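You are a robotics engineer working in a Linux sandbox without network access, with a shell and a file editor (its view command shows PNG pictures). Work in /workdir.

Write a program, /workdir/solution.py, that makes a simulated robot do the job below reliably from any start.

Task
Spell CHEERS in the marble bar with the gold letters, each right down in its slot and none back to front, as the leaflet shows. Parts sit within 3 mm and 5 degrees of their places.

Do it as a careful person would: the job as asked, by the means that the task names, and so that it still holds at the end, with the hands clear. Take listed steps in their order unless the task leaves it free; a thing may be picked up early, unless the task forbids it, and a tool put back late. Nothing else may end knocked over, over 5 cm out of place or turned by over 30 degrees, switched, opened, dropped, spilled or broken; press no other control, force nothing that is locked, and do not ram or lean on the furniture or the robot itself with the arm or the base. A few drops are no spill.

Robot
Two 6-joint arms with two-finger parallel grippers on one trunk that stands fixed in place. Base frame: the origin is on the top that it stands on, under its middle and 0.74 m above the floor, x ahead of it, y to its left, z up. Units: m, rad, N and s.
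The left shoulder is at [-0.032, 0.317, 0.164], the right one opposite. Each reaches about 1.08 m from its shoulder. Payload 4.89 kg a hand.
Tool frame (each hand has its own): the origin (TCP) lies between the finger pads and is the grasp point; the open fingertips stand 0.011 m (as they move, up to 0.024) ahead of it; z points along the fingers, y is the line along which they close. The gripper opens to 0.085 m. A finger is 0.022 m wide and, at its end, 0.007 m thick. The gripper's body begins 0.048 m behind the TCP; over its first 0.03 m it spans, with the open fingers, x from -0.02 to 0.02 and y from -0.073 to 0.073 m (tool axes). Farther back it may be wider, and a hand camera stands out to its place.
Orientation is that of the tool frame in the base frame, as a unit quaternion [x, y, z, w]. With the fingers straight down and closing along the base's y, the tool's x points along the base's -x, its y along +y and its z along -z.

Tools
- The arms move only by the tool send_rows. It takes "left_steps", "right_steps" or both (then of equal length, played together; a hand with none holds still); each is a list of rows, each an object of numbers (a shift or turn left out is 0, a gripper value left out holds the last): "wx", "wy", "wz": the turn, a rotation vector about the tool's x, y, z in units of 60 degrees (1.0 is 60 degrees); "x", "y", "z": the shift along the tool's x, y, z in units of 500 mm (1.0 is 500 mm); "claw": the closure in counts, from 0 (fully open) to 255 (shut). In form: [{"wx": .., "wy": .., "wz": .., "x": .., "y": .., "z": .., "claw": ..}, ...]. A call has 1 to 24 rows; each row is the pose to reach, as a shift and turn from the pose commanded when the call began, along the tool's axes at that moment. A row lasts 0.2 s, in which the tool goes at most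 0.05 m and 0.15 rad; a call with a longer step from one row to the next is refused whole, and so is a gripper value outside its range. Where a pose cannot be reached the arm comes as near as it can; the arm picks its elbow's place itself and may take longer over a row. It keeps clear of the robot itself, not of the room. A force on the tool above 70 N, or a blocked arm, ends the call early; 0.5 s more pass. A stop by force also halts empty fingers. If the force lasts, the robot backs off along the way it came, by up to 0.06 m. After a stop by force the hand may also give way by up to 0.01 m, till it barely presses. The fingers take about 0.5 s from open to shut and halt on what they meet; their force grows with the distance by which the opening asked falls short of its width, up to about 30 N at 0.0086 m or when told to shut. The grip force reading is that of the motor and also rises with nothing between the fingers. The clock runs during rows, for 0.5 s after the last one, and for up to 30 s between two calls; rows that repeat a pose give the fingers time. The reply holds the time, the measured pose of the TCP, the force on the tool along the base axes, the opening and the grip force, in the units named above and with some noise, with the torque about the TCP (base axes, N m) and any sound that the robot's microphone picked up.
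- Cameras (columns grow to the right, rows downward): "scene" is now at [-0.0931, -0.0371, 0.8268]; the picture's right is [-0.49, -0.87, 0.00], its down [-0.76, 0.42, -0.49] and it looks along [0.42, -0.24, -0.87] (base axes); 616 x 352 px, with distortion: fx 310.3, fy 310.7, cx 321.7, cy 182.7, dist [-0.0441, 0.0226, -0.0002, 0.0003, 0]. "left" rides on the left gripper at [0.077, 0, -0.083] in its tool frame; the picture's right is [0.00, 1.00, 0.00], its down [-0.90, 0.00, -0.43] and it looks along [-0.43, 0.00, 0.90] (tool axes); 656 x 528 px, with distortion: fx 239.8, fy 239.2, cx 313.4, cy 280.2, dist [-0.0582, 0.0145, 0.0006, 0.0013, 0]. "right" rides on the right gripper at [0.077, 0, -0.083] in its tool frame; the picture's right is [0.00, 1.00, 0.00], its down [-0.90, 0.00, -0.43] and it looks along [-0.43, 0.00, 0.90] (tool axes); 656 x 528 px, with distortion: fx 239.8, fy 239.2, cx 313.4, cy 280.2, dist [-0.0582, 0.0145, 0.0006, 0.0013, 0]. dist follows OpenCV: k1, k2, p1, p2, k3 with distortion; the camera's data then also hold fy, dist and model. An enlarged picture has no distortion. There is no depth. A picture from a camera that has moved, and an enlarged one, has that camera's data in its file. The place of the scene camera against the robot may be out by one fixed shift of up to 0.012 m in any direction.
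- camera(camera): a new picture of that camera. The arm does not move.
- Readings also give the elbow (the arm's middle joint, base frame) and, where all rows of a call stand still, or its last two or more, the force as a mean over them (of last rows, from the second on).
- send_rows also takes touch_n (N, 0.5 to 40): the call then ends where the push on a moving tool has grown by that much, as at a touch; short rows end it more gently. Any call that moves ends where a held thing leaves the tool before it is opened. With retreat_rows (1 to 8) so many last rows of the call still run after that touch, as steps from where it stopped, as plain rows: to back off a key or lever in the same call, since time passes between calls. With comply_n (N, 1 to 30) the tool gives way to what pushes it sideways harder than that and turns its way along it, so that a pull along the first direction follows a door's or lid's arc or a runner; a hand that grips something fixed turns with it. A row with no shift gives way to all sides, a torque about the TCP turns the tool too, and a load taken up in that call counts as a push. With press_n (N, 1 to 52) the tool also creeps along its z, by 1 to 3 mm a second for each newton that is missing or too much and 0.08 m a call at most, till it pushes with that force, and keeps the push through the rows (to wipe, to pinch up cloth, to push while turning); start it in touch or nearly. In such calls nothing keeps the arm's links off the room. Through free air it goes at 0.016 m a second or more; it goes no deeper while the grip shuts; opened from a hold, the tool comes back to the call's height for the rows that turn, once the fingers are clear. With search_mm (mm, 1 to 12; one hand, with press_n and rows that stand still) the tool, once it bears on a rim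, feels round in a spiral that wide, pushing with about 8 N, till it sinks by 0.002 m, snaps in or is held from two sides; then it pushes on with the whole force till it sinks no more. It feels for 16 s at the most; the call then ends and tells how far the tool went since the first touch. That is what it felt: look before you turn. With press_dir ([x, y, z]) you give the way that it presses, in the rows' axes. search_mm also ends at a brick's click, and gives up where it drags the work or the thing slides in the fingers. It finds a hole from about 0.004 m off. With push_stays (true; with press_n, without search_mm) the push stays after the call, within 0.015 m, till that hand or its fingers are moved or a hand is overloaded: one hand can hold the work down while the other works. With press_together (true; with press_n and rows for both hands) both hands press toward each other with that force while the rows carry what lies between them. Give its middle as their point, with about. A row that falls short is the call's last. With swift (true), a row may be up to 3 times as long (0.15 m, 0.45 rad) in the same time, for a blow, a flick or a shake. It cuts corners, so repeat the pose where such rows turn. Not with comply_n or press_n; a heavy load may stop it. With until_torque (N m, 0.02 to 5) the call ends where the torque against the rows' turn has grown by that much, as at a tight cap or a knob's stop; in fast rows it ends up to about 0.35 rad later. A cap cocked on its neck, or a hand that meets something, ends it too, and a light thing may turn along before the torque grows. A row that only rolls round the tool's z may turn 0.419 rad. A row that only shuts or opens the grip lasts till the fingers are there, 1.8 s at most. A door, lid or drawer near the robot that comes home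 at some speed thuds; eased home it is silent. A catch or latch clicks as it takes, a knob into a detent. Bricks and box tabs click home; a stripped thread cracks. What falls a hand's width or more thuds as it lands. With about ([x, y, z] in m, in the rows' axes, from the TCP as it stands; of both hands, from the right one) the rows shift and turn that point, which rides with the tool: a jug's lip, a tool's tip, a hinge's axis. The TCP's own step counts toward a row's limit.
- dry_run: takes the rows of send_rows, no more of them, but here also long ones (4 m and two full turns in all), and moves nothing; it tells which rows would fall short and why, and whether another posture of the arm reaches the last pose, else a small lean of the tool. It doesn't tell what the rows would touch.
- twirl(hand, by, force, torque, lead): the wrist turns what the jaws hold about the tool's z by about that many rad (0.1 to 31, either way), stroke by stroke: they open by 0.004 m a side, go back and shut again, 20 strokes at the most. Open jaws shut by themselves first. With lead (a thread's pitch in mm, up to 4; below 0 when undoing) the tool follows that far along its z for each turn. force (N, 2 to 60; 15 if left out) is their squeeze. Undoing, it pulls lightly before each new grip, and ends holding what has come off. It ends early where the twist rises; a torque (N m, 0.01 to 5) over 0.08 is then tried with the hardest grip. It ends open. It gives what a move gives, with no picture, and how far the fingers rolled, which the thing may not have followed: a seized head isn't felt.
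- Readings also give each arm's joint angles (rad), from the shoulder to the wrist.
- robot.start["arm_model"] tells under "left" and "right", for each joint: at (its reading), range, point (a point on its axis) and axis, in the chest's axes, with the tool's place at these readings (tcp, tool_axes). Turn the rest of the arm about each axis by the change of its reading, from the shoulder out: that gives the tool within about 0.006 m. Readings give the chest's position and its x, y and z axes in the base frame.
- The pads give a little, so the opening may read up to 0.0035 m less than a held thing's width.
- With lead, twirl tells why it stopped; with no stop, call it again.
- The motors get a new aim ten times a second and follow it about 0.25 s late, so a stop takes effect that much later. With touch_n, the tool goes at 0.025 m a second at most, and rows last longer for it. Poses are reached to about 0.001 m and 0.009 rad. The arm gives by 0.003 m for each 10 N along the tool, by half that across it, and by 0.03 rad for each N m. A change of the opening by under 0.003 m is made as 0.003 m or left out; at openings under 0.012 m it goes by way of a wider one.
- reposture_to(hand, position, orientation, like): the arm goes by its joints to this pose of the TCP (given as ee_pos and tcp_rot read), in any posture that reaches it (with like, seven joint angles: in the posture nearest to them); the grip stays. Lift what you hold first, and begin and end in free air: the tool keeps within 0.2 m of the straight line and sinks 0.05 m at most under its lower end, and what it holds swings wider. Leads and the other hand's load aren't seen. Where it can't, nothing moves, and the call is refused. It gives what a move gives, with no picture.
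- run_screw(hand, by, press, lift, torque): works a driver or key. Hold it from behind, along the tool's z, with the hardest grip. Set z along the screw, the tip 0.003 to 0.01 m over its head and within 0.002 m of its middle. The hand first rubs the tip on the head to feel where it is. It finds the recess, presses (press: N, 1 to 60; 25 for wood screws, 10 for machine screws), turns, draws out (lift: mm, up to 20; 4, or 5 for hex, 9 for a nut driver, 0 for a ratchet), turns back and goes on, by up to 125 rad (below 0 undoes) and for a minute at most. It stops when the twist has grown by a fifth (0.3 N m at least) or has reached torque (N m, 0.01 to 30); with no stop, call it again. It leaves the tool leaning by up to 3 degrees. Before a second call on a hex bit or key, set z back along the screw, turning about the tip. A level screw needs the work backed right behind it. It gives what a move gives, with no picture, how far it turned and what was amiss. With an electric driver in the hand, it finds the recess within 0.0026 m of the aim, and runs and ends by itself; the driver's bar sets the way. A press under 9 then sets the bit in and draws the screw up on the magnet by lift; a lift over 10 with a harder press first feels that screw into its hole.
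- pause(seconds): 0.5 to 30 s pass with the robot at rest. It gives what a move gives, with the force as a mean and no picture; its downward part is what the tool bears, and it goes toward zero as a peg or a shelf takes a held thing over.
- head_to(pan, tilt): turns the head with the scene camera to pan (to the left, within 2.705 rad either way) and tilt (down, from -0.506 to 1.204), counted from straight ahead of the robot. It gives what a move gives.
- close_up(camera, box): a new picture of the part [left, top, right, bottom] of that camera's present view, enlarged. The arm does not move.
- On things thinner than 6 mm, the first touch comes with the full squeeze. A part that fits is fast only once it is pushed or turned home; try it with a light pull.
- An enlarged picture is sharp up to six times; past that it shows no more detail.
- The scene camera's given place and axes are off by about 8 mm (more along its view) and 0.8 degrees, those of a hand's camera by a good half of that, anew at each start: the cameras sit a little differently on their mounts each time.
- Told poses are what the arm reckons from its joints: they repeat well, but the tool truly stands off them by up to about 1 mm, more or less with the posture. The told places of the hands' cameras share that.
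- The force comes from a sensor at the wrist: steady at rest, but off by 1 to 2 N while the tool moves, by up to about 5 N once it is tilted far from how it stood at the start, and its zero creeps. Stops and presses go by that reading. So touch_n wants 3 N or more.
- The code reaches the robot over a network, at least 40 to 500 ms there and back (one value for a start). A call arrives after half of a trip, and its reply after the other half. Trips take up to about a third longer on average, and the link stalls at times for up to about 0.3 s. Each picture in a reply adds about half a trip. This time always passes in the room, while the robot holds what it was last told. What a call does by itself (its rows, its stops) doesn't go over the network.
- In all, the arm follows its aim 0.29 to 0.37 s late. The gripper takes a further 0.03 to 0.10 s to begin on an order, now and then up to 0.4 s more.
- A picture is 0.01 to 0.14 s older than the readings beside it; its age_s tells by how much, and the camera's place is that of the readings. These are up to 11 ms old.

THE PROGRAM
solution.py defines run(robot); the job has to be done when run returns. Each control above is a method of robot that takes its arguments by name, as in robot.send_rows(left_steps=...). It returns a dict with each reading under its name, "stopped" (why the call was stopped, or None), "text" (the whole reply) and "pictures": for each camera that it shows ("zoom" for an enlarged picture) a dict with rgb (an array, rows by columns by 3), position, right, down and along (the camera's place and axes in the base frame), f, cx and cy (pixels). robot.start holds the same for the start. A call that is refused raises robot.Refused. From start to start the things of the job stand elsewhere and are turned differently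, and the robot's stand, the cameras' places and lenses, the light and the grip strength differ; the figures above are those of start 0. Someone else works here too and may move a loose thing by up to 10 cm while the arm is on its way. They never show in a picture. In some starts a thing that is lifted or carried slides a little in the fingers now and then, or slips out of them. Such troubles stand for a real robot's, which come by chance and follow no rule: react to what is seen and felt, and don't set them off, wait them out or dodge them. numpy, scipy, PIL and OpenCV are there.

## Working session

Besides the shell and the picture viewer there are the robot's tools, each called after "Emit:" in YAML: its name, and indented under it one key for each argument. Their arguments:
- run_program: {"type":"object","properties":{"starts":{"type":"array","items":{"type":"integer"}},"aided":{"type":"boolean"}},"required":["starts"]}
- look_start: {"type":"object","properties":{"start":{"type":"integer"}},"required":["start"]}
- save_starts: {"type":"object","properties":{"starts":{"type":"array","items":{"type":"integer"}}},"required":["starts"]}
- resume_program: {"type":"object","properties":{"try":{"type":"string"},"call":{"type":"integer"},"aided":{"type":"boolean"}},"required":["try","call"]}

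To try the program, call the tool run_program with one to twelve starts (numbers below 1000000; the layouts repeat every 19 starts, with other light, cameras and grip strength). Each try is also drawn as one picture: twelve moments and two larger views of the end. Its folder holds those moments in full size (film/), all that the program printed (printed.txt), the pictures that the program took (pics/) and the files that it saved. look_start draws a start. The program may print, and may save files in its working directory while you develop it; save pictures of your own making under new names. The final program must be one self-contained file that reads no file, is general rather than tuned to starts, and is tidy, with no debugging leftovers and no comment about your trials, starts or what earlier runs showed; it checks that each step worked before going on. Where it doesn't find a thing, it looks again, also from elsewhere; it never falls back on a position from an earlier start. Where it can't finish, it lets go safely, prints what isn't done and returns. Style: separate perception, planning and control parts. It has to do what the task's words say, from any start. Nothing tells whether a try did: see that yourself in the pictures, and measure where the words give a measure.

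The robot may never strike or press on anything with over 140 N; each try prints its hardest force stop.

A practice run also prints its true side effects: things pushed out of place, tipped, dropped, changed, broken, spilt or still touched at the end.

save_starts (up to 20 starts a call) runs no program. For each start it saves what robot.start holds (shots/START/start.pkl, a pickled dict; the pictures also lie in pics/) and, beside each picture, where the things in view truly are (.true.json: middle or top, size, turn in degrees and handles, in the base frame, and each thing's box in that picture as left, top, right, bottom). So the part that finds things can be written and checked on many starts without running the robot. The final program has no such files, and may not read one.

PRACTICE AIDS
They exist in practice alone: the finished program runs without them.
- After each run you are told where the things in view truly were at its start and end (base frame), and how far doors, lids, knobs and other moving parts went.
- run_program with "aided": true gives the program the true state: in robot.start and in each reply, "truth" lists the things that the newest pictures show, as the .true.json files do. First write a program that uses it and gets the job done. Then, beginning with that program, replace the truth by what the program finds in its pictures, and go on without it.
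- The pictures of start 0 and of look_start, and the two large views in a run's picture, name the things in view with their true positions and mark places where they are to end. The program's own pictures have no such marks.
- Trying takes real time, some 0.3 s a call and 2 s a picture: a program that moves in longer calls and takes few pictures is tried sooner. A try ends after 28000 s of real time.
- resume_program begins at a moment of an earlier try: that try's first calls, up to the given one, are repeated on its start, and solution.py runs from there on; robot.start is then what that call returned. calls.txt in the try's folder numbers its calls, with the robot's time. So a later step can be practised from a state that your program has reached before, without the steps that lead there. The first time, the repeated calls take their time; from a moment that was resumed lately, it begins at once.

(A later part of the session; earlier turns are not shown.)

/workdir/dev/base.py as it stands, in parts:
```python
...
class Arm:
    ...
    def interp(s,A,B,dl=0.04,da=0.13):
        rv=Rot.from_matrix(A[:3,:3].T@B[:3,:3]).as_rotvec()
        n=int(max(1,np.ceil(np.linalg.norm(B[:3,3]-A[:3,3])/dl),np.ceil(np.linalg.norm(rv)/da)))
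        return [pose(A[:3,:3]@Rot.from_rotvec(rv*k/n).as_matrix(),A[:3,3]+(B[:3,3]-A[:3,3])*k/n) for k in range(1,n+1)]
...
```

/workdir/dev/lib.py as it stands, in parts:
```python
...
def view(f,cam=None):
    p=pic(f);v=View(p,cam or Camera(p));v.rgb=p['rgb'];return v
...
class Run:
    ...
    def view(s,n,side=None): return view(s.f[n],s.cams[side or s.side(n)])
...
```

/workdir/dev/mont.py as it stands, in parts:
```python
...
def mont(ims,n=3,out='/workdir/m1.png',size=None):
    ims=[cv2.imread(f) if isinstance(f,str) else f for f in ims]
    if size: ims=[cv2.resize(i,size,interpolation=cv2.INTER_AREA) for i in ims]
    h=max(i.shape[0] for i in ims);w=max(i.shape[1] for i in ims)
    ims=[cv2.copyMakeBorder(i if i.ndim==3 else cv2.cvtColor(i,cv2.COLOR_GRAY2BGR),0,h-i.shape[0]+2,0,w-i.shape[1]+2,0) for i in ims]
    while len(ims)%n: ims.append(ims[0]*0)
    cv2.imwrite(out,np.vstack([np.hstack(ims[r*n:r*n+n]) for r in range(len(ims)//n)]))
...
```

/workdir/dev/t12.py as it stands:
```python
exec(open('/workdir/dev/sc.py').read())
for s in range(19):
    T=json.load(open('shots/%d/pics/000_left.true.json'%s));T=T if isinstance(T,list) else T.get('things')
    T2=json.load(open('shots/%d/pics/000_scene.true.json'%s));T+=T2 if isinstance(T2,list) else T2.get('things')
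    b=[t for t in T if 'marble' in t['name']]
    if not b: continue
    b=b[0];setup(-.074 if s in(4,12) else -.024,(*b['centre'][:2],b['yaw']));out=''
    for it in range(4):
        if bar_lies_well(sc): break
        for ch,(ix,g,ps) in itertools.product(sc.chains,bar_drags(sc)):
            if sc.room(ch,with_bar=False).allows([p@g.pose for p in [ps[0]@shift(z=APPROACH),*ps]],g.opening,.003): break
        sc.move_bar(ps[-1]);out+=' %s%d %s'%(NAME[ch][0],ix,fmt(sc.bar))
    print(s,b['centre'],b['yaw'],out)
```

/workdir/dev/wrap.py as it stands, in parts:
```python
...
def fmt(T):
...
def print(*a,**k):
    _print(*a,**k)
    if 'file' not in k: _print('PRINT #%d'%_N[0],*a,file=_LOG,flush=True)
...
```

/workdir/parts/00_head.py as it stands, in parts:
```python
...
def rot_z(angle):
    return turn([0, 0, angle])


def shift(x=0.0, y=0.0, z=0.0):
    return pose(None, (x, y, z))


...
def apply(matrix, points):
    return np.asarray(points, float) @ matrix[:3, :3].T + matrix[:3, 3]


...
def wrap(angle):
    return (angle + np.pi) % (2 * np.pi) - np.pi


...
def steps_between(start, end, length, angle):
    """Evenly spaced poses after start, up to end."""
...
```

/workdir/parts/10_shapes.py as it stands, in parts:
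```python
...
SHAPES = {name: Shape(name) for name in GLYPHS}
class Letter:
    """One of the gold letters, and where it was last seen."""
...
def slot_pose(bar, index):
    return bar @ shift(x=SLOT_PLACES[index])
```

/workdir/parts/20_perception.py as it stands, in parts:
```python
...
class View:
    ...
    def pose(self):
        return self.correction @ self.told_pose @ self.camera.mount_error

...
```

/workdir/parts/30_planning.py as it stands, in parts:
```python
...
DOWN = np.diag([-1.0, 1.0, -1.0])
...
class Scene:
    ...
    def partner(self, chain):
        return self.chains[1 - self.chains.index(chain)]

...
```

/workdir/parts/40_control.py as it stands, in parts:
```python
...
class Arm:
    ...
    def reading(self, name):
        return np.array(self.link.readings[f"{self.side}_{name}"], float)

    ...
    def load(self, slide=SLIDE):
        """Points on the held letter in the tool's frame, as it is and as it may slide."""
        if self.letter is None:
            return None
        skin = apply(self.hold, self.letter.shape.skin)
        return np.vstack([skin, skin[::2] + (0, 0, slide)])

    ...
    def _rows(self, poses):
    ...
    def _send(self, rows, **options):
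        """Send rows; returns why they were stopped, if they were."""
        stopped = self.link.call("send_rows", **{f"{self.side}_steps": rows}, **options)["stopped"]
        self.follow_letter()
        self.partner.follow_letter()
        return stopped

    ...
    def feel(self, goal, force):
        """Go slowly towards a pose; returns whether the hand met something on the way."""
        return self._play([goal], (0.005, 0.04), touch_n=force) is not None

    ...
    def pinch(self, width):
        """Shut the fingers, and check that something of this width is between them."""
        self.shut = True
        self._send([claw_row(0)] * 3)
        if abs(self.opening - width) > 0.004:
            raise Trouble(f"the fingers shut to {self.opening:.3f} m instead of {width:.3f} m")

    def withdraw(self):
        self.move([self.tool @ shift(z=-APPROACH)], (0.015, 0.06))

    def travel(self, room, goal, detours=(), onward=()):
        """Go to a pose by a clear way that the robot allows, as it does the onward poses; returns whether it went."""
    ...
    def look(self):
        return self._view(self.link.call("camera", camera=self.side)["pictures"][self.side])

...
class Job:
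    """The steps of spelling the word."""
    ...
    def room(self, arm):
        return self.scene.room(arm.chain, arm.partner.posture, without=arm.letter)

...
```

```bash
cd /workdir; cat > dev/t13.py <<'E'
exec(open('/workdir/dev/lib.py').read())
r=Run('018_start16')
ims=[r.view(n,'left').rgb[:,:,::-1] for n in (357,359,362,367,371,374)]
mont(ims,3) if False else None
im=np.vstack([np.hstack(ims[:3]),np.hstack(ims[3:])]);cv2.imwrite('m1.png',cv2.resize(im,None,fx=.8,fy=.8))
E
python3 dev/t13.py; cat dev/mont.py; grep -n "line_up" runs/018_start{6,4,13}/log.txt | cut -c1-250
```

```text
import cv2,numpy as np,sys
def mont(ims,n=3,out='/workdir/m1.png',size=None):
    ims=[cv2.imread(f) if isinstance(f,str) else f for f in ims]
    if size: ims=[cv2.resize(i,size,interpolation=cv2.INTER_AREA) for i in ims]
    h=max(i.shape[0] for i in ims);w=max(i.shape[1] for i in ims)
    ims=[cv2.copyMakeBorder(i if i.ndim==3 else cv2.cvtColor(i,cv2.COLOR_GRAY2BGR),0,h-i.shape[0]+2,0,w-i.shape[1]+2,0) for i in ims]
    while len(ims)%n: ims.append(ims[0]*0)
    cv2.imwrite(out,np.vstack([np.hstack(ims[r*n:r*n+n]) for r in range(len(ims)//n)]))
if __name__=='__main__':
    s=float(sys.argv[2]);mont(sys.argv[3:],int(sys.argv[1]),size=(int(656*s),int(528*s)))
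runs/018_start6/log.txt:42:    line_up #104-107  -> True C(119.4 78.4 60.5 | -0.2 0.0 -89.3) mid [0.1195 0.0784 0.091 ] TRUE c [0.121, 0.079, 0.091] {'yaw': -89.0, 'tilt': 0}[ 0.7338 -0.1866  0.    ]
runs/018_start6/log.txt:62:    line_up #145-148  -> True H(121.2 13.4 60.5 | 0.0 -0.1 -89.4) mid [0.1212 0.0134 0.091 ] TRUE h [0.123, 0.014, 0.091] {'yaw': -89.0, 'tilt': 0}[0.6384 0.332  0.    ]
runs/018_start6/log.txt:80:    line_up #182-185  -> True E(122.0 -54.2 60.5 | 0.3 -0.2 -89.1) mid [ 0.1218 -0.0541  0.091 ] TRUE e [0.123, -0.054, 0.091] {'yaw': -89.0, 'tilt': 0}[0.6274 0.0699 0.    ]
runs/018_start6/log.txt:98:    line_up #221-224  -> True E(123.0 -119.2 60.3 | 0.0 -0.3 -89.4) mid [ 0.123  -0.1191  0.0908] TRUE e [0.124, -0.119, 0.091] {'yaw': -89.0, 'tilt': 0}[ 1.056 -0.073  0.   ]
runs/018_start6/log.txt:116:    line_up #256-259  -> True R(124.3 -185.2 60.9 | -0.2 0.0 -89.0) mid [ 0.1245 -0.1852  0.0914] TRUE r [0.126, -0.185, 0.091] {'yaw': -89.0, 'tilt': 0}[0.9402 0.3748 0.    ]
runs/018_start6/log.txt:134:    line_up #295-298  -> True S(124.5 -251.8 60.8 | -0.1 -0.3 -88.8) mid [ 0.1245 -0.2516  0.0913] TRUE s [0.126, -0.251, 0.091] {'yaw': -89.0, 'tilt': 0}[ 0.6814 -0.0145  0.    ]
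runs/018_start4/log.txt:44:    line_up #104-107  -> True C(121.4 77.5 61.3 | 0.1 -0.2 -89.5) mid [0.1214 0.0775 0.0918] TRUE c [0.122, 0.079, 0.092] {'yaw': -89.0, 'tilt': 0}[-0.6974 -0.6622  0.    ]
runs/018_start4/log.txt:63:    line_up #144-147  -> True H(121.8 12.1 61.2 | -0.1 -0.2 -89.0) mid [0.1218 0.0122 0.0917] TRUE h [0.123, 0.013, 0.092] {'yaw': -89.0, 'tilt': 0}[-0.5446 -0.5873  0.    ]
runs/018_start4/log.txt:81:    line_up #181-184  -> True E(122.2 -53.1 61.6 | -0.1 -0.2 -89.2) mid [ 0.1222 -0.053   0.0921] TRUE e [0.123, -0.052, 0.092] {'yaw': -89.0, 'tilt': 0}[-0.7382 -0.4392  0.    ]
runs/018_start4/log.txt:100:    line_up #220-223  -> True E(124.3 -119.6 61.6 | -0.2 -0.2 -89.2) mid [ 0.1243 -0.1195  0.0921] TRUE e [0.125, -0.119, 0.092] {'yaw': -89.0, 'tilt': 0}[-0.7188 -0.3964  0.    ]
runs/018_start4/log.txt:118:    line_up #257-260  -> True R(124.4 -184.9 61.6 | 0.0 -0.2 -89.1) mid [ 0.1244 -0.1848  0.0921] TRUE r [0.125, -0.184, 0.092] {'yaw': -89.0, 'tilt': 0}[-1.0323 -0.4255  0.    ]
runs/018_start4/log.txt:136:    line_up #294-297  -> True S(125.9 -252.0 61.8 | -0.0 0.2 -88.5) mid [ 0.1259 -0.2521  0.0923] TRUE s [0.127, -0.251, 0.092] {'yaw': -88.0, 'tilt': 0}[-1.1417 -0.7771  0.    ]
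runs/018_start13/log.txt:83:    line_up #226-229  -> True C(87.9 75.9 60.7 | -0.2 -0.0 -83.9) mid [0.088  0.0759 0.0912] TRUE c [0.088, 0.076, 0.091] {'yaw': -84.0, 'tilt': 0}[ 1.766  -0.1143  0.    ]
runs/018_start13/log.txt:147:    line_up #404-407  -> True H(95.0 10.6 60.4 | -0.2 0.2 -83.6) mid [0.0951 0.0105 0.0909] TRUE h [0.096, 0.01, 0.091] {'yaw': 97.0, 'tilt': 0}[ 0.5082 -0.4023  0.    ]
runs/018_start13/log.txt:165:    line_up #441-444  -> True E(102.9 -54.5 59.3 | -0.2 -0.3 -84.1) mid [ 0.1029 -0.0543  0.0898] TRUE e [0.103, -0.055, 0.09] {'yaw': -84.0, 'tilt': 0}[ 2.0704 -0.0193  0.    ]
runs/018_start13/log.txt:183:    line_up #480-483  -> True E(110.2 -120.9 58.5 | -0.1 -0.1 -83.6) mid [ 0.1102 -0.1209  0.089 ] TRUE e [0.11, -0.121, 0.09] {'yaw': -83.0, 'tilt': 0}[ 2.241  -0.1879  0.    ]
runs/018_start13/log.txt:201:    line_up #517-520  -> True R(119.3 -185.8 59.4 | 0.0 -0.3 -83.6) mid [ 0.1192 -0.1857  0.0899] TRUE r [0.119, -0.186, 0.09] {'yaw': -84.0, 'tilt': 0}[ 1.9991 -0.0326  0.    ]
runs/018_start13/log.txt:219:    line_up #556-559  -> True S(126.1 -251.5 58.6 | -0.2 0.1 -84.2) mid [ 0.1262 -0.2515  0.0891] TRUE s [0.126, -0.252, 0.089] {'yaw': -84.0, 'tilt': 0}[ 2.7154 -0.1498  0.    ]Traceback (most recent call last):
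  File "/workdir/dev/t13.py", line 5, in <module>
    im=np.vstack([np.hstack(ims[:3]),np.hstack(ims[3:])]);cv2.imwrite('m1.png',cv2.resize(im,None,fx=.8,fy=.8))
                  ~~~~~~~~~^^^^^^^^^
    return _nx.concatenate(arrs, 1, dtype=dtype, casting=casting)
           ~~~~~~~~~~~~~~~^^^^^^^^^^^^^^^^^^^^^^^^^^^^^^^^^^^^^^^
ValueError: all the input array dimensions except for the concatenation axis must match exactly, but along dimension 0, the array at index 0 has size 528 and the array at index 1 has size 527
```

View /workdir/m1.png

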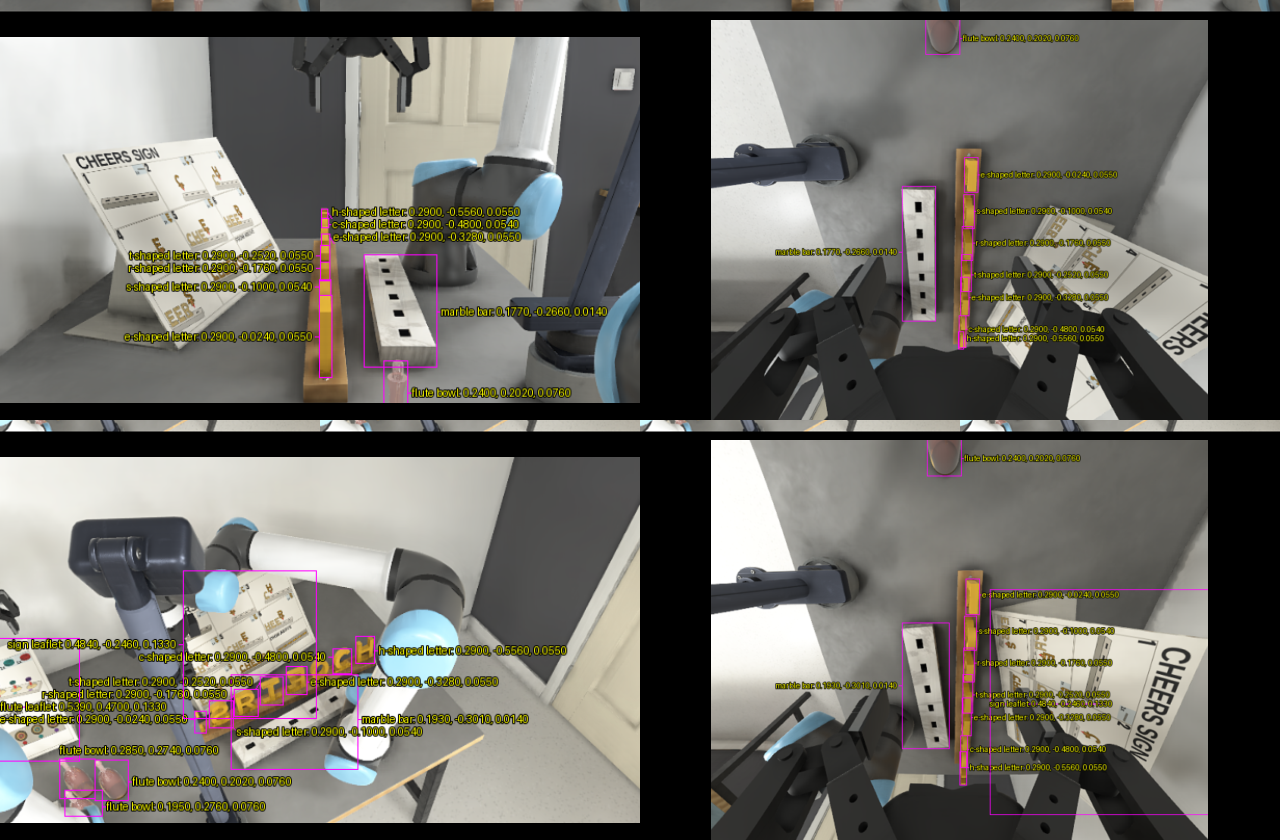

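```bash
cd /workdir; cat > dev/t13.py <<'E'
exec(open('/workdir/dev/lib.py').read())
r=Run('018_start16')
ims=[r.view(n,'left').rgb[:,:,::-1] for n in (357,359,362,367,371,374)]
mont(ims,3,size=(492,396))
E
python3 dev/t13.py
```

```text
(no output)
```

View /workdir/m1.png

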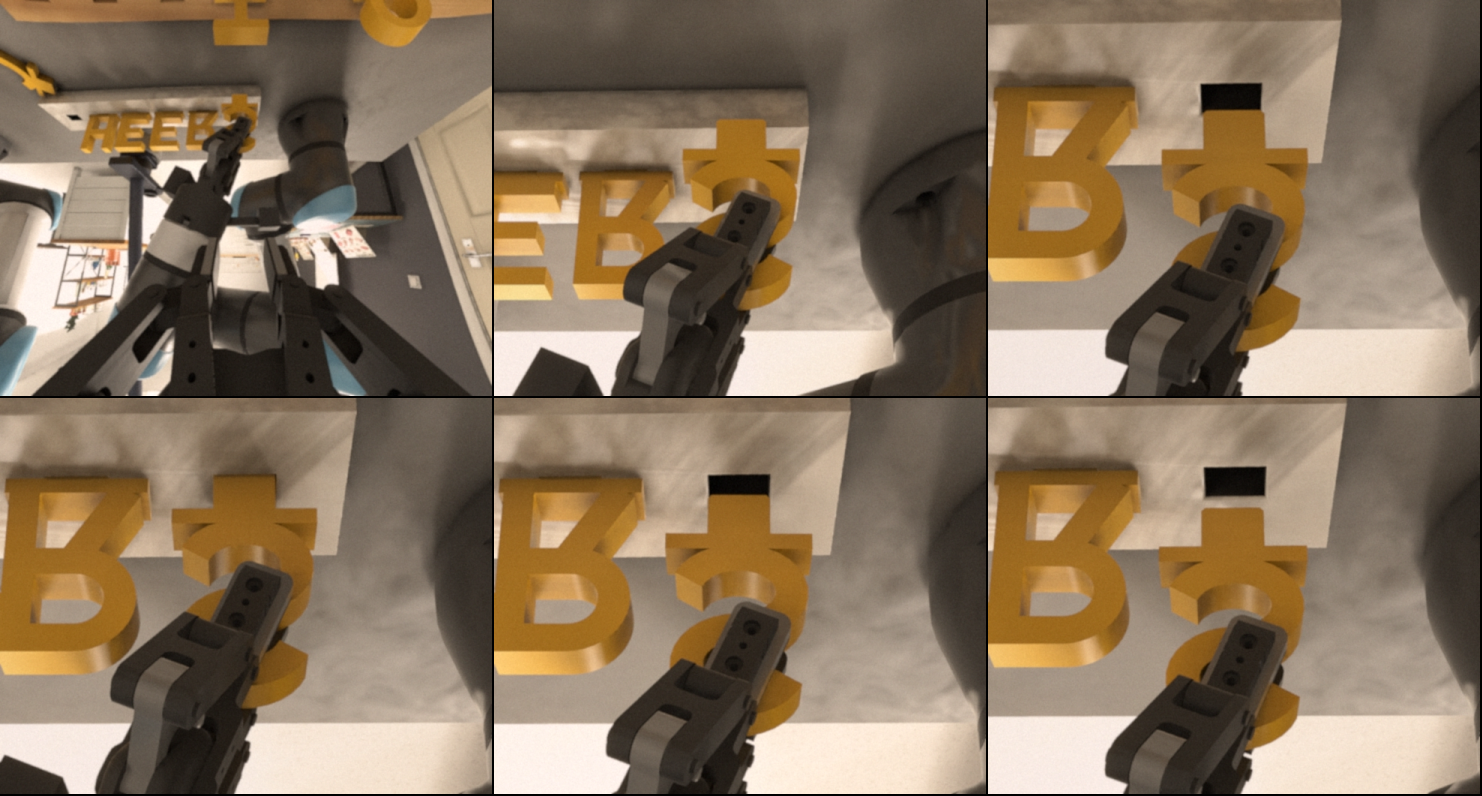

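```bash
cd /workdir; ls runs/018_start16; sed -n 28,36p runs/018_start16/calls.txt; cat > solution.py <<'E'
import numpy as np
def claw_row(opening):
    return {"claw": round(np.interp(opening, (0, 0.018, 0.0356, 0.0525, .085), (255, 200, 150, 100, 0)))}
def run(robot):
    def show(r): print(r.get('stopped'), r['clock'], r['left_gripper_width'], r['left_wrist_force'], r['left_ee_pos'], r['left_grasp_force'])
    show(robot.start)
    for w in (.0266,.030):
        show(robot.send_rows(left_steps=[claw_row(w)]*2))
    robot.camera(camera='left')
    for k in range(3):
        show(robot.send_rows(left_steps=[claw_row(0)]*3))
        show(robot.send_rows(left_steps=[claw_row(.0266)]*2+[claw_row(.0305)]*2))
    for k in range(2):
        show(robot.send_rows(left_steps=[claw_row(0)]*3))
        show(robot.send_rows(left_steps=[claw_row(.0295)]*2))
    for k in range(3):
        show(robot.send_rows(left_steps=[claw_row(0)]*3))
        show(robot.send_rows(left_steps=[claw_row(.0266)]*2+[claw_row(.0325)]*2))
E
```

```text
calls.txt
cams.pkl
film
film.png
log.txt
pics
printed.txt
solution.py
28 52.1 s send_rows
29 54.0 s send_rows
30 55.9 s send_rows
31 61.8 s send_rows
32 67.7 s send_rows
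33 69.1 s send_rows
34 71.2 s send_rows
35 73.5 s send_rows
36 74.0 s dry_run
```

Emit:
resume_program:
  try: "018_start16"
  call: 33

```text
start 16: the program ran to its end; ended at 105 s after 19 calls; force stops 2, the hardest at 70 N; side effects: none; picture: runs/019_start16/film.png
truly, at the start (base frame, m): marble bar middle [0.185, -0.313, 0.014], turned -89.0 degrees; c-shaped letter middle [0.29, -0.48, 0.054], turned -90.0 degrees; h-shaped letter middle [0.29, -0.556, 0.055], turned -90.0 degrees; e-shaped letter middle [0.29, -0.024, 0.055], turned -90.0 degrees; e-shaped letter middle [0.29, -0.328, 0.055], turned 90.0 degrees; r-shaped letter middle [0.29, -0.176, 0.055], turned -90.0 degrees; s-shaped letter middle [0.29, -0.1, 0.054], turned 90.0 degrees; t-shaped letter middle [0.29, -0.252, 0.055], turned -90.0 degrees; flute bowl middle [0.24, 0.202, 0.076], turned -90.0 degrees; flute bowl middle [0.285, 0.274, 0.076], turned -90.0 degrees
truly, at the end (base frame, m): marble bar middle [0.149, -0.087, 0.014], turned -82.0 degrees; c-shaped letter middle [0.29, -0.48, 0.054], turned -90.0 degrees; h-shaped letter middle [0.29, -0.556, 0.055], turned -90.0 degrees; e-shaped letter middle [0.29, -0.024, 0.055], turned -90.0 degrees; e-shaped letter middle [0.29, -0.328, 0.055], turned 90.0 degrees; r-shaped letter middle [0.29, -0.176, 0.055], turned -90.0 degrees; s-shaped letter middle [0.29, -0.1, 0.054], turned 90.0 degrees; flute bowl middle [0.24, 0.202, 0.076], turned -90.0 degrees; flute bowl middle [0.195, 0.276, 0.076], turned -90.0 degrees; flute bowl middle [0.285, 0.274, 0.076], turned -90.0 degrees; t-shaped letter middle [0.29, -0.252, 0.055], turned -90.0 degrees; serving board middle [0.225, 0.47, 0.009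], turned -90.0 degrees
None 69.1 0.0276 [0.8, -4.2, 0.6] [0.1047, 0.0739, 0.044] 34.9
None 71.7 0.0276 [-0.3, -0.4, -0.3] [0.1046, 0.0741, 0.044] 20.4
stopped in row 2 (left hand): the force on the tool passed its limit at 70 N (the readings are from after the stop); the commanded pose is now the measured one 72.9 0.0372 [-0.7, 0.0, 2.0] [0.1046, 0.0741, 0.0445] 0.0
None 75.5 0.0276 [-0.5, -0.1, -0.4] [0.1047, 0.0742, 0.0446] 35.0
None 77.3 0.0304 [0.1, 0.1, -0.5] [0.1047, 0.0742, 0.0446] 0.0
None 79.2 0.0276 [-1.2, 0.1, -0.2] [0.1046, 0.0742, 0.0445] 35.0
None 81.1 0.0304 [0.0, -0.4, -0.6] [0.1046, 0.0743, 0.0445] 0.0
None 83.0 0.0276 [-0.3, 0.1, 0.0] [0.1046, 0.0742, 0.0444] 34.2
None 84.9 0.0304 [0.2, -0.1, -0.5] [0.1046, 0.0742, 0.0444] 0.1
None 86.8 0.0276 [0.9, 0.6, 0.4] [0.1045, 0.0743, 0.0444] 34.9
None 89.1 0.0293 [0.4, 0.1, -0.7] [0.1045, 0.0743, 0.0445] 0.1
None 91.0 0.0276 [1.4, 0.1, -0.3] [0.1045, 0.0743, 0.0445] 34.4
None 93.1 0.0293 [0.1, 0.2, -0.1] [0.1044, 0.0744, 0.0438] 0.0
None 95.0 0.0276 [0.9, 0.1, -0.2] [0.1043, 0.0744, 0.0438] 35.0
stopped in row 4 (left hand): the force on the tool passed its limit at 70 N (the readings are from after the stop); the commanded pose is now the measured one 96.6 0.0356 [-0.9, 0.7, 0.1] [0.1043, 0.0743, 0.0444] 0.0
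None 98.5 0.0276 [-0.9, -0.1, -0.4] [0.1043, 0.0743, 0.0444] 34.7
None 100.7 0.0323 [0.5, -0.6, 0.0] [0.1043, 0.0743, 0.0444] 0.1
None 102.6 0.0276 [1.6, 0.4, 0.1] [0.1043, 0.0744, 0.0444] 35.0
None 104.7 0.0323 [0.0, 0.1, 0.1] [0.1043, 0.0744, 0.0443] 0.0
```

```bash
cd /workdir; cat > solution.py <<'E'
import numpy as np
def claw_row(opening):
    return {"claw": round(np.interp(opening, (0, 0.018, 0.0356, 0.0525, .085), (255, 200, 150, 100, 0)))}
def run(robot):
    r=robot.send_rows(left_steps=[claw_row(.0295)]*2);print(r['stopped'],r['left_gripper_width'])
    for z in (.0432,.0458):
        for name,seq in (('direct2',[.0295]*2),('ease3',[.0266]*2+[.0305]*2),('ease5',[.0266]*2+[.0325]*2),('direct5',[.0325]*2)):
            out=[]
            for k in range(3):
                r=robot.send_rows(left_steps=[dict(z=(r['left_ee_pos'][2]-z)/.5,**claw_row(.031))]*3)
                r=robot.send_rows(left_steps=[claw_row(0)]*3);z0=r['left_ee_pos'][2]
                r=robot.send_rows(left_steps=[claw_row(w) for w in seq]);out.append((z0,'STOP' if r['stopped'] else 'ok',r['left_gripper_width']))
            print(z,name,out)
E
```

```text
(no output)
```

Emit:
resume_program:
  try: "018_start16"
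  call: 33

```text
start 16: the program ran to its end; ended at 208 s after 73 calls; force stops 0; side effects: none; picture: runs/020_start16/film.png
truly, at the start (base frame, m): marble bar middle [0.185, -0.313, 0.014], turned -89.0 degrees; c-shaped letter middle [0.29, -0.48, 0.054], turned -90.0 degrees; h-shaped letter middle [0.29, -0.556, 0.055], turned -90.0 degrees; e-shaped letter middle [0.29, -0.024, 0.055], turned -90.0 degrees; e-shaped letter middle [0.29, -0.328, 0.055], turned 90.0 degrees; r-shaped letter middle [0.29, -0.176, 0.055], turned -90.0 degrees; s-shaped letter middle [0.29, -0.1, 0.054], turned 90.0 degrees; t-shaped letter middle [0.29, -0.252, 0.055], turned -90.0 degrees; flute bowl middle [0.24, 0.202, 0.076], turned -90.0 degrees; flute bowl middle [0.285, 0.274, 0.076], turned -90.0 degrees
truly, at the end (base frame, m): marble bar middle [0.149, -0.086, 0.014], turned -82.0 degrees; c-shaped letter middle [0.29, -0.48, 0.054], turned -90.0 degrees; h-shaped letter middle [0.29, -0.556, 0.055], turned -90.0 degrees; e-shaped letter middle [0.29, -0.024, 0.055], turned -90.0 degrees; e-shaped letter middle [0.29, -0.328, 0.055], turned 90.0 degrees; r-shaped letter middle [0.29, -0.176, 0.055], turned -90.0 degrees; s-shaped letter middle [0.29, -0.1, 0.054], turned 90.0 degrees; flute bowl middle [0.24, 0.202, 0.076], turned -90.0 degrees; flute bowl middle [0.195, 0.276, 0.076], turned -90.0 degrees; flute bowl middle [0.285, 0.274, 0.076], turned -90.0 degrees; t-shaped letter middle [0.29, -0.252, 0.055], turned -90.0 degrees; serving board middle [0.225, 0.47, 0.009], turned -90.0 degrees
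None 0.0293
0.0432 direct2 [(0.0439, 'ok', 0.0293), (0.0434, 'ok', 0.0293), (0.0433, 'ok', 0.0293)]
0.0432 ease3 [(0.0431, 'ok', 0.0304), (0.0433, 'ok', 0.0304), (0.0431, 'ok', 0.0304)]
0.0432 ease5 [(0.043, 'ok', 0.0316), (0.043, 'ok', 0.0323), (0.0438, 'ok', 0.0316)]
0.0432 direct5 [(0.0427, 'ok', 0.0323), (0.0439, 'ok', 0.0323), (0.0433, 'ok', 0.0323)]
0.0458 direct2 [(0.0456, 'ok', 0.0293), (0.0457, 'ok', 0.0293), (0.0459, 'ok', 0.0293)]
0.0458 ease3 [(0.0457, 'ok', 0.0304), (0.046, 'ok', 0.0304), (0.046, 'ok', 0.0304)]
0.0458 ease5 [(0.046, 'ok', 0.0323), (0.0457, 'ok', 0.0316), (0.0457, 'ok', 0.0316)]
0.0458 direct5 [(0.0453, 'ok', 0.0323), (0.0465, 'ok', 0.0323), (0.0454, 'ok', 0.0323)]
```

```bash
cd /workdir; grep -l "passed its limit" runs/*/log.txt; grep -h -B3 "passed its limit" runs/*/log.txt | cut -c1-330 | head -40; for d in runs/*/; do [ -f $d/solution.py ] && echo $d $(grep -c "ease" $d/solution.py); done | awk '{print $1,$2}' | tr '\n' ' '
```

```text
runs/012_start16/log.txt
runs/013_start16/log.txt
runs/018_start16/log.txt
survey #0-20 [J] -> None 
  track_bar #25-25 [J V25 0] -> True (184.9 -312.6 28.0 | 0.0 0.0 -88.8)TRUE m [0.185, -0.313, 0.014] {'yaw': -89.0, 'tilt': 0}
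  feel #28-29 [left (160.1 -148.1 43.8 | 180.0 0.0 -88.8) 6] -> False (160.1 -148.4 43.7 | 179.9 0.4 -89.0) F [-0.1  0.5  0.3]
     @33 send_rows {} ['stops so far: 1, the hardest at 70 N', 'stopped in row 2 (left hand): the force on the tool passed its limit at 70 N (the readings are from after the stop); the commanded pose is now the mea']
--
  feel #28-29 [left (160.2 -147.9 43.8 | 180.0 0.0 -88.8) 6] -> False (160.3 -147.5 44.4 | 179.9 0.1 -88.8) F [ 0.1  0.3 -0.1]
     @31 send_rows {} ['F [-1.0, -6.2, -0.2] T [-0.09, -0.04, -0.33] w 0.0276 at [0.1441, -0.0369, 0.0432]']
     @32 send_rows {} ['F [0.8, -7.0, -0.3] T [0.01, 0.03, -0.21] w 0.0276 at [0.1266, 0.0768, 0.0445]']
     @33 send_rows {} ['stopped in row 2 (left hand): the force on the tool passed its limit at 70 N (the readings are from after the stop); the commanded pose is now the mea', 'F [-0.2, 0.5, -0.2] T [-0.05, -0.07, 0.01] w 0.0372 at [0.1264, 0.0771, 0.0447]']
--
  feel #28-29 [left (160.3 -147.8 43.8 | 180.0 0.0 -88.8) 6] -> False (160.6 -148.3 43.4 | 180.0 -0.2 -88.4) F [0.1 0.  0.2]
     @31 send_rows {} ['F [0.8, -7.2, -0.3] T [0.26, 0.01, 0.01] w 0.0276 at [0.1344, -0.0434, 0.043]']
     @32 send_rows {} ['F [-0.3, -6.4, -1.6] T [0.31, -0.05, -0.13] w 0.0276 at [0.1043, 0.0701, 0.0441]']
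     @34 send_rows {} ['stopped in row 3 (left hand): the force on the tool passed its limit at 70 N (the readings are from after the stop); the commanded pose is now the mea', 'F [0.1, -0.3, -0.4] T [0.05, -0.01, 0.0] w 0.0356 at [0.1041, 0.0742, 0.0443]']
runs/003_start17/ 0 runs/004_start12/ 0 runs/005_start16/ 0 runs/006_start16/ 0 runs/007_start0/ 0 runs/007_start16/ 0 runs/007_start2/ 0 runs/007_start3/ 0 runs/007_start5/ 0 runs/007_start6/ 0 runs/008_start6/ 0 runs/009_start6/ 0 runs/010_start6/ 0 runs/011_start6/ 0 runs/012_start0/ 0 runs/012_start13/ 0 runs/012_start16/ 0 runs/012_start6/ 0 runs/013_start0/ 0 runs/013_start13/ 0 runs/013_start16/ 0 runs/013_start4/ 0 runs/013_start6/ 0 runs/013_start9/ 0 runs/014_start16/ 0 runs/015_start6/ 0 runs/016_start13/ 3 runs/016_start6/ 3 runs/017_start3/ 3 runs/017_start6/ 3 runs/018_start13/ 3 runs/018_start16/ 3 runs/018_start4/ 3 runs/018_start6/ 3 runs/019_start16/ 0 runs/020_start16/ 1 
```

```bash
cd /workdir; sed -n 5,30p runs/018_start13/log.txt | cut -c1-220 | grep -v "recognise\|find_bar"; python3 dev/t12.py
```

```text
  calibrate #11-20  -> [V8 V11 V14 V17 V20] (2.1 -1.9 -7.8 | -0.3 0.5 -0.0)(223.2 -277.9 28.0 | 0.0 0.0 -89.1)TRUE m [0.223, -0.279, 0.014] {'yaw': -89.0, 'tilt': 0}
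  find_row #20-20  -> [(289.7 -289.0 24.0 | 0.0 0.0 -89.9) 0.59] 
survey #0-20 [J] -> None 
  track_bar #24-24 [J V24 2] -> True (223.1 -277.7 28.0 | 0.0 0.0 -89.1)TRUE m [0.223, -0.279, 0.014] {'yaw': -89.0, 'tilt': 0}
  feel #25-26 [left (201.4 -245.0 43.8 | 180.0 0.0 90.9) 6] -> False (201.6 -244.9 43.5 | -179.9 0.2 91.0) F [0.4 0.6 0.3]
     @28 send_rows {} ['F [2.7, -8.1, 0.2] T [0.2, -0.15, -0.38] w 0.0278 at [0.1514, -0.1495, 0.0427]']
     @29 send_rows {} ['F [1.7, -4.9, -0.4] T [0.21, -0.01, -0.47] w 0.0278 at [0.1025, -0.059, 0.0438]']
drag_bar #20-31 [J] -> left 
locate_bar #31-34 [J left] -> V34 (131.3 -86.0 28.0 | 0.0 0.0 -75.6)TRUE m [0.131, -0.087, 0.014] {'yaw': -76.0, 'tilt': 0}
  track_bar #38-38 [J V38 5] -> True (131.4 -85.8 28.0 | 0.0 0.0 -75.6)TRUE m [0.131, -0.087, 0.014] {'yaw': -76.0, 'tilt': 0}
  feel #41-42 [left (151.7 -250.9 43.8 | 180.0 0.0 104.4) 6] -> False (151.6 -251.3 44.2 | -179.8 0.1 104.2) F [0.3 0.6 0.8]
drag_bar #34-46 [J] -> left 
locate_bar #46-49 [J left] -> V49 (106.5 -87.9 28.0 | 0.0 0.0 -83.5)TRUE m [0.107, -0.088, 0.014] {'yaw': -84.0, 'tilt': 0}
  track_bar #53-53 [J V53 5] -> True (106.9 -87.8 28.0 | 0.0 0.0 -83.5)TRUE m [0.107, -0.088, 0.014] {'yaw': -84.0, 'tilt': 0}
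  feel #56-57 [left (104.3 -254.2 43.8 | -180.0 0.0 96.5) 6] -> False (104.5 -254.1 44.1 | 179.9 0.4 96.5) F [0.  0.3 0.6]
drag_bar #49-61 [J] -> left 
locate_bar #61-64 [J left] -> V64 (106.6 -87.8 28.0 | 0.0 0.0 -83.5)TRUE m [0.107, -0.088, 0.014] {'yaw': -83.0, 'tilt': 0}
  track_bar #68-68 [J V68 5] -> True (106.9 -87.6 28.0 | 0.0 0.0 -83.5)TRUE m [0.107, -0.088, 0.014] {'yaw': -83.0, 'tilt': 0}
  feel #71-72 [left (104.4 -253.9 43.8 | -180.0 0.0 96.5) 6] -> False (104.7 -253.6 43.6 | 179.7 0.2 96.3) F [ 0.2  0.8 -0.2]
drag_bar #64-76 [J] -> left 
locate_bar #76-79 [J left] -> V79 (106.6 -87.9 28.0 | 0.0 0.0 -83.5)TRUE m [0.107, -0.088, 0.014] {'yaw': -83.0, 'tilt': 0}
  track_bar #83-83 [J V83 5] -> True (107.0 -87.6 28.0 | 0.0 0.0 -83.5)TRUE m [0.107, -0.088, 0.014] {'yaw': -83.0, 'tilt': 0}
0 [0.196, -0.313, 0.014] -91.0  l0 (152.3 -85.0 28.0 | 0.0 0.0 -80.5) l5 (127.7 -87.3 28.0 | 0.0 0.0 -90.9)
1 [0.201, -0.301, 0.014] -82.0  l0 (158.8 -83.8 28.0 | 0.0 0.0 -78.2) l5 (128.3 -87.3 28.0 | 0.0 0.0 -91.1)
2 [0.179, -0.249, 0.014] -92.0  l0 (147.2 -85.8 28.0 | 0.0 0.0 -82.3) l5 (127.2 -87.3 28.0 | 0.0 0.0 -90.8)
3 [0.193, -0.301, 0.014] -85.0  l0 (153.0 -84.9 28.0 | 0.0 0.0 -80.2) l5 (127.7 -87.3 28.0 | 0.0 0.0 -90.9)
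4 [0.2, -0.347, 0.014] -92.0  l0 (152.3 -85.0 28.0 | 0.0 0.0 -80.5) l5 (127.7 -87.3 28.0 | 0.0 0.0 -90.9)
5 [0.203, -0.253, 0.014] -87.0  l0 (159.0 -83.7 28.0 | 0.0 0.0 -78.1) l5 (128.3 -87.3 28.0 | 0.0 0.0 -91.1)
6 [0.177, -0.266, 0.014] -92.0  l0 (145.9 -85.9 28.0 | 0.0 0.0 -82.7) l5 (127.1 -87.3 28.0 | 0.0 0.0 -90.7)
7 [0.185, -0.338, 0.014] -84.0  l0 (148.3 -85.6 28.0 | 0.0 0.0 -81.9) l5 (127.3 -87.3 28.0 | 0.0 0.0 -90.8)
8 [0.176, -0.261, 0.014] -91.0  l0 (146.0 -85.9 28.0 | 0.0 0.0 -82.7) l5 (127.1 -87.3 28.0 | 0.0 0.0 -90.7)
9 [0.211, -0.251, 0.014] -85.0  l0 (165.5 -82.2 28.0 | 0.0 0.0 -75.8) l5 (128.8 -87.3 28.0 | 0.0 0.0 -91.3)
10 [0.205, -0.273, 0.014] -96.0  l0 (155.7 -84.4 28.0 | 0.0 0.0 -79.3) l5 (128.0 -87.3 28.0 | 0.0 0.0 -91.0)
11 [0.21, -0.33, 0.014] -86.0  l0 (157.6 -84.0 28.0 | 0.0 0.0 -78.6) l5 (128.1 -87.3 28.0 | 0.0 0.0 -91.1)
12 [0.193, -0.357, 0.014] -100.0  l0 (153.0 -84.9 28.0 | 0.0 0.0 -80.2) l5 (127.7 -87.3 28.0 | 0.0 0.0 -90.9)
13 [0.223, -0.279, 0.014] -89.0  l2 (133.1 -86.3 28.0 | 0.0 0.0 -75.8) l5 (111.1 -87.9 28.0 | 0.0 0.0 -85.2) l0 (123.6 -87.3 28.0 | 0.0 0.0 -90.5)
14 [0.202, -0.313, 0.014] -89.0  l0 (154.9 -84.5 28.0 | 0.0 0.0 -79.5) l5 (127.9 -87.3 28.0 | 0.0 0.0 -91.0)
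15 [0.184, -0.243, 0.014] -81.0  l3 (124.7 -87.3 28.0 | 0.0 0.0 -89.4)
16 [0.185, -0.313, 0.014] -89.0  l0 (148.5 -85.6 28.0 | 0.0 0.0 -81.8) l5 (127.3 -87.3 28.0 | 0.0 0.0 -90.8)
17 [0.217, -0.308, 0.014] -89.0  l0 (160.8 -83.4 28.0 | 0.0 0.0 -77.5) l5 (128.4 -87.3 28.0 | 0.0 0.0 -91.2)
18 [0.204, -0.272, 0.014] -88.0  l0 (158.0 -83.9 28.0 | 0.0 0.0 -78.5) l5 (128.2 -87.3 28.0 | 0.0 0.0 -91.1)
```

```bash
cd /workdir; sed -n 31,75p runs/018_start16/log.txt | cut -c1-250
```

```text
  locate_bar #67-71 [J right] -> V71 (123.0 -89.2 28.0 | 0.0 0.0 -89.9)TRUE m [0.123, -0.086, 0.014] {'yaw': -89.0, 'tilt': 0}
calibrate #67-80  -> [V71 V74 V77 V80] (2.5 -0.9 4.3 | 0.3 -0.2 0.2)(122.6 -87.3 28.0 | 0.0 0.0 -90.1)TRUE m [0.123, -0.086, 0.014] {'yaw': -89.0, 'tilt': 0}
    approach #80-84 [J right C(291.0 -480.7 23.8 | 0.1 -0.4 -90.1) G14(-12.0 0.0 56.0 | 180.0 0.0 -0.0)] -> True 
      feel #88-89 [right (290.6 -467.8 79.7 | 180.0 -0.4 -90.2) 6] -> False (291.1 -466.9 79.8 | -179.7 -0.2 -90.4) F [-0.5 -0.1  1.2]
    close_on #84-93  -> None C(290.6 -480.2 23.8 | -0.0 -0.4 -90.2) mid [ 0.2906 -0.48    0.0543] TRUE c [0.291, -0.48, 0.054] {'yaw': -91.0, 'tilt': 0}
  pick_up #80-95 [J C(290.6 -479.2 75.9 | -0.0 -0.4 -90.2) 0] -> right 
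         carry #96 291,-467,132 249,-467,137 249,-328,137 250,-189,137 250,-50,137 250,89,137 179,89,129
         @98 send_rows {} ['stopped in row 4 (right hand): the held thing left the tool; the commanded pose is now the measured one', 'F [-0.6, -0.1, 0.8] T [0.02, -0.12, -0.01] w 0.0 at [0.2455, 0.0889, 0.1364]']
      !! bring #98 Trouble('the letter C slipped out of the fingers')
    !! put_in #98 Trouble('the letter C slipped out of the fingers')
PRINT #98 Trouble: the letter C slipped out of the fingers.
  back_off #98-99 [J] -> None 
    find_bar #119-119  -> (122.7 -86.2 28.0 | 0.0 0.0 -89.4) 
    gold_lumps #119-119  -> [[0.198  0.107  0.0167]] 
    find_loose #119-119  -> [(181.5 90.9 10.7 | 91.2 -1.9 145.6) 0.9616] 
  find #99-119  -> None C(181.5 90.9 10.7 | 91.2 -1.9 145.6) mid [0.1987 0.116  0.0101] TRUE c [0.199, 0.116, 0.007] {'yaw': 146.0, 'tilt': 90}
    !! pick_up #119 Trouble('no hand can get at the letter C')
PRINT #119 Trouble: no hand can get at the letter C.
  back_off #119-119 [J] -> None 
    find_bar #137-137  -> None 
    gold_lumps #137-137  -> [[0.198  0.1078 0.0156]] 
    find_loose #137-137  -> [(181.8 90.3 8.6 | 90.8 -1.5 145.0) 0.9867] 
  find #119-137  -> None C(181.8 90.3 8.6 | 90.8 -1.5 145.0) mid [0.1993 0.1153 0.0082] TRUE c [0.199, 0.116, 0.007] {'yaw': 146.0, 'tilt': 90}
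    !! pick_up #137 Trouble('no hand can get at the letter C')
PRINT #137 Trouble: no hand can get at the letter C.
  back_off #137-137 [J] -> None 
    find_bar #152-152  -> None 
    gold_lumps #152-152  -> [[0.1977 0.1073 0.0155]] 
    find_loose #152-152  -> [(181.7 90.3 8.3 | 90.8 -1.0 145.0) 0.9899] 
  find #137-152  -> None C(181.7 90.3 8.3 | 90.8 -1.0 145.0) mid [0.1992 0.1152 0.0078] TRUE c [0.199, 0.116, 0.007] {'yaw': 146.0, 'tilt': 90}
    !! pick_up #152 Trouble('no hand can get at the letter C')
PRINT #152 Trouble: no hand can get at the letter C.
  back_off #152-152 [J] -> None 
    find_bar #167-167  -> None 
    gold_lumps #167-167  -> [[0.1982 0.1078 0.0155]] 
    find_loose #167-167  -> [(181.8 90.4 8.5 | 90.8 -0.9 145.1) 0.9878] 
  find #152-167  -> None C(181.8 90.4 8.5 | 90.8 -0.9 145.1) mid [0.1992 0.1154 0.0081] TRUE c [0.199, 0.116, 0.007] {'yaw': 146.0, 'tilt': 90}
    !! pick_up #167 Trouble('no hand can get at the letter C')
PRINT #167 Trouble: no hand can get at the letter C.
  back_off #167-167 [J] -> None 
    find_bar #182-182  -> None 
    gold_lumps #182-182  -> [[0.1978 0.1074 0.0157]] 
    find_loose #182-182  -> [(181.7 90.3 8.5 | 90.7 -1.2 145.0) 0.988] 
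  find #167-182  -> None C(181.7 90.3 8.5 | 90.7 -1.2 145.0) mid [0.1992 0.1153 0.0081] TRUE c [0.199, 0.116, 0.007] {'yaw': 146.0, 'tilt': 90}
    !! pick_up #182 Trouble('no hand can get at the letter C')
```

```bash
cd /workdir
cat > dev/mkresume.py <<'E'
# usage: mkresume.py START RUN body.py  -> solution.py with embedded model; body defines body(job)
import sys,pickle,json,glob,numpy as np
st=pickle.load(open('/workdir/shots/%d/start.pkl'%(int(sys.argv[1])%19),'rb'))
cams=pickle.load(open('/workdir/runs/%s/cams.pkl'%sys.argv[2],'rb'))
src=''.join(open(f).read() for f in sorted(glob.glob('/workdir/parts/*.py')))+open('/workdir/dev/wrap.py').read()
src+='''
_MODEL=%r
_CAMS=%r
def P(x,y,z,a,b,c): return pose(Rotation.from_euler('xyz',(a,b,c),degrees=True).as_matrix(),np.array((x,y,z))/1000)
def setup(sc,y0=-.024,bar=(.1487,-.0868,-89.2),done=0):
    ORDER=[6,7,0,4,2,1]
    sc.bar=pose(rot_z(np.radians(bar[2])),(*bar[:2],.028));sc.row=pose(rot_z(-np.pi/2),(.29,y0-3.5*.076,.024));sc.row_length=.592
    sc.letters=[Letter(SHAPES[n],pose(rot_z(np.pi/2 if k in(1,4) else -np.pi/2),(.29,y0-.076*k,.024))) for k,n in enumerate('ESRTEOCH')];sc.spelt={}
    for k in range(done): sc.spelt[k]=sc.letters[ORDER[k]];sc.spelt[k].pose=slot_pose(sc.bar,k)
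    return sc.letters[ORDER[done]]
def _run(robot):
    robot.start['arm_model']=_MODEL
    robot.start['pictures']={s:{'rgb':np.full((4,4,3),100)} for s in('left','right')}
    job=Job(robot)
    for a in job.arms:
        a.camera.cast,a.camera.mount_error=map(np.array,_CAMS[a.side]);a.camera.cast=a.camera.cast.astype(np.float32);a.camera.calibrated=True
    body(job)
'''%(json.loads(json.dumps(st['arm_model'],default=lambda a:np.asarray(a).tolist())),{k:(c.tolist(),m.tolist()) for k,(c,m) in cams.items()})
open('/workdir/solution.py','w').write(src+open(sys.argv[3]).read())
E
cat > dev/b1.py <<'E'
def body(job):
    sc=job.scene;L=setup(sc,-.024,(.1227,-.0862,-89.4),0);L.pose=P(181.8,90.4,7,90,0,145.1)
    arm=job.arms[0]
    arm._send([claw_row(0)]*3)
    pt=apply(L.pose,(-.02,0,.036))
    tool=pose(rot_z(0)@DOWN,(pt[0],pt[1],.014+.024))
    print(arm.travel(sc.room(arm.chain,arm.partner.posture,L),shift(z=.03)@tool))
    arm.feel(shift(z=-.004)@tool,4);print(fmt(arm.tool),arm.reading('wrist_force'))
    for d,f in (((.02,-.05,0),5),((0,-.05,0),3)):
        r=arm._send(arm._rows(steps_between(arm.tool,shift(*d)@arm.tool,.005,.1)),press_n=f);print(r,fmt(arm.tool),arm.reading('wrist_force'))
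        arm.look();print([(t['centre'],t['yaw'],t['tilt']) for t in arm.link.readings['truth'] if t['name'][0]=='c'])
    arm.withdraw();arm.look()
E
python3 dev/mkresume.py 16 018_start16 dev/b1.py
```

```text
(no output)
```

Emit:
resume_program:
  try: "018_start16"
  call: 119
  aided: true

```text
start 16: the program ran to its end; ended at 274 s after 9 calls; force stops 1, the hardest at 70 N; side effects: none; picture: runs/021_start16/film.png
truly, at the start (base frame, m): marble bar middle [0.185, -0.313, 0.014], turned -89.0 degrees; c-shaped letter middle [0.29, -0.48, 0.054], turned -90.0 degrees; h-shaped letter middle [0.29, -0.556, 0.055], turned -90.0 degrees; e-shaped letter middle [0.29, -0.024, 0.055], turned -90.0 degrees; e-shaped letter middle [0.29, -0.328, 0.055], turned 90.0 degrees; r-shaped letter middle [0.29, -0.176, 0.055], turned -90.0 degrees; s-shaped letter middle [0.29, -0.1, 0.054], turned 90.0 degrees; t-shaped letter middle [0.29, -0.252, 0.055], turned -90.0 degrees; flute bowl middle [0.24, 0.202, 0.076], turned -90.0 degrees; flute bowl middle [0.285, 0.274, 0.076], turned -90.0 degrees
truly, at the end (base frame, m): marble bar middle [0.123, -0.086, 0.014], turned -89.0 degrees; c-shaped letter middle [0.178, 0.147, 0.027], turned 91.0 degrees; h-shaped letter middle [0.29, -0.556, 0.055], turned -90.0 degrees; e-shaped letter middle [0.29, -0.024, 0.055], turned -90.0 degrees; e-shaped letter middle [0.29, -0.328, 0.055], turned 90.0 degrees; r-shaped letter middle [0.29, -0.176, 0.055], turned -90.0 degrees; s-shaped letter middle [0.29, -0.1, 0.054], turned 90.0 degrees; flute bowl middle [0.24, 0.202, 0.076], turned -90.0 degrees; t-shaped letter middle [0.29, -0.252, 0.055], turned -90.0 degrees; o-shaped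 letter middle [0.29, -0.404, 0.054], turned -90.0 degrees; flute bowl middle [0.285, 0.274, 0.076], turned -90.0 degrees; flute bowl middle [0.195, 0.276, 0.076], turned -90.0 degrees; sign leaflet middle [0.584, -0.396, 0.133], turned -96.0 degrees
False
(219.2 108.6 34.0 | 179.8 -0.1 -179.9) [ 0.  -0.2 -0.1]
None (238.9 58.9 23.9 | 179.8 -0.1 -179.9) [ 0.3 -0.2  0.3]
[([0.178, 0.147, 0.027], 91.0, 93)]
None (238.4 8.7 23.7 | 179.7 -0.1 -179.9) [-0.6  1.5  2.7]
[([0.178, 0.147, 0.027], 91.0, 93)]
```

```bash
cd /workdir; sed -i 's/tool=pose(rot_z(0)@DOWN/tool=pose(rot_z(np.pi\/2)@DOWN/; s/    print(arm.travel(\(.*\)))$/    assert arm.travel(\1)/' dev/b1.py; python3 dev/mkresume.py 16 018_start16 dev/b1.py; grep assert dev/b1.py
```

```text
    assert arm.travel(sc.room(arm.chain,arm.partner.posture,L),shift(z=.03)@tool)
```

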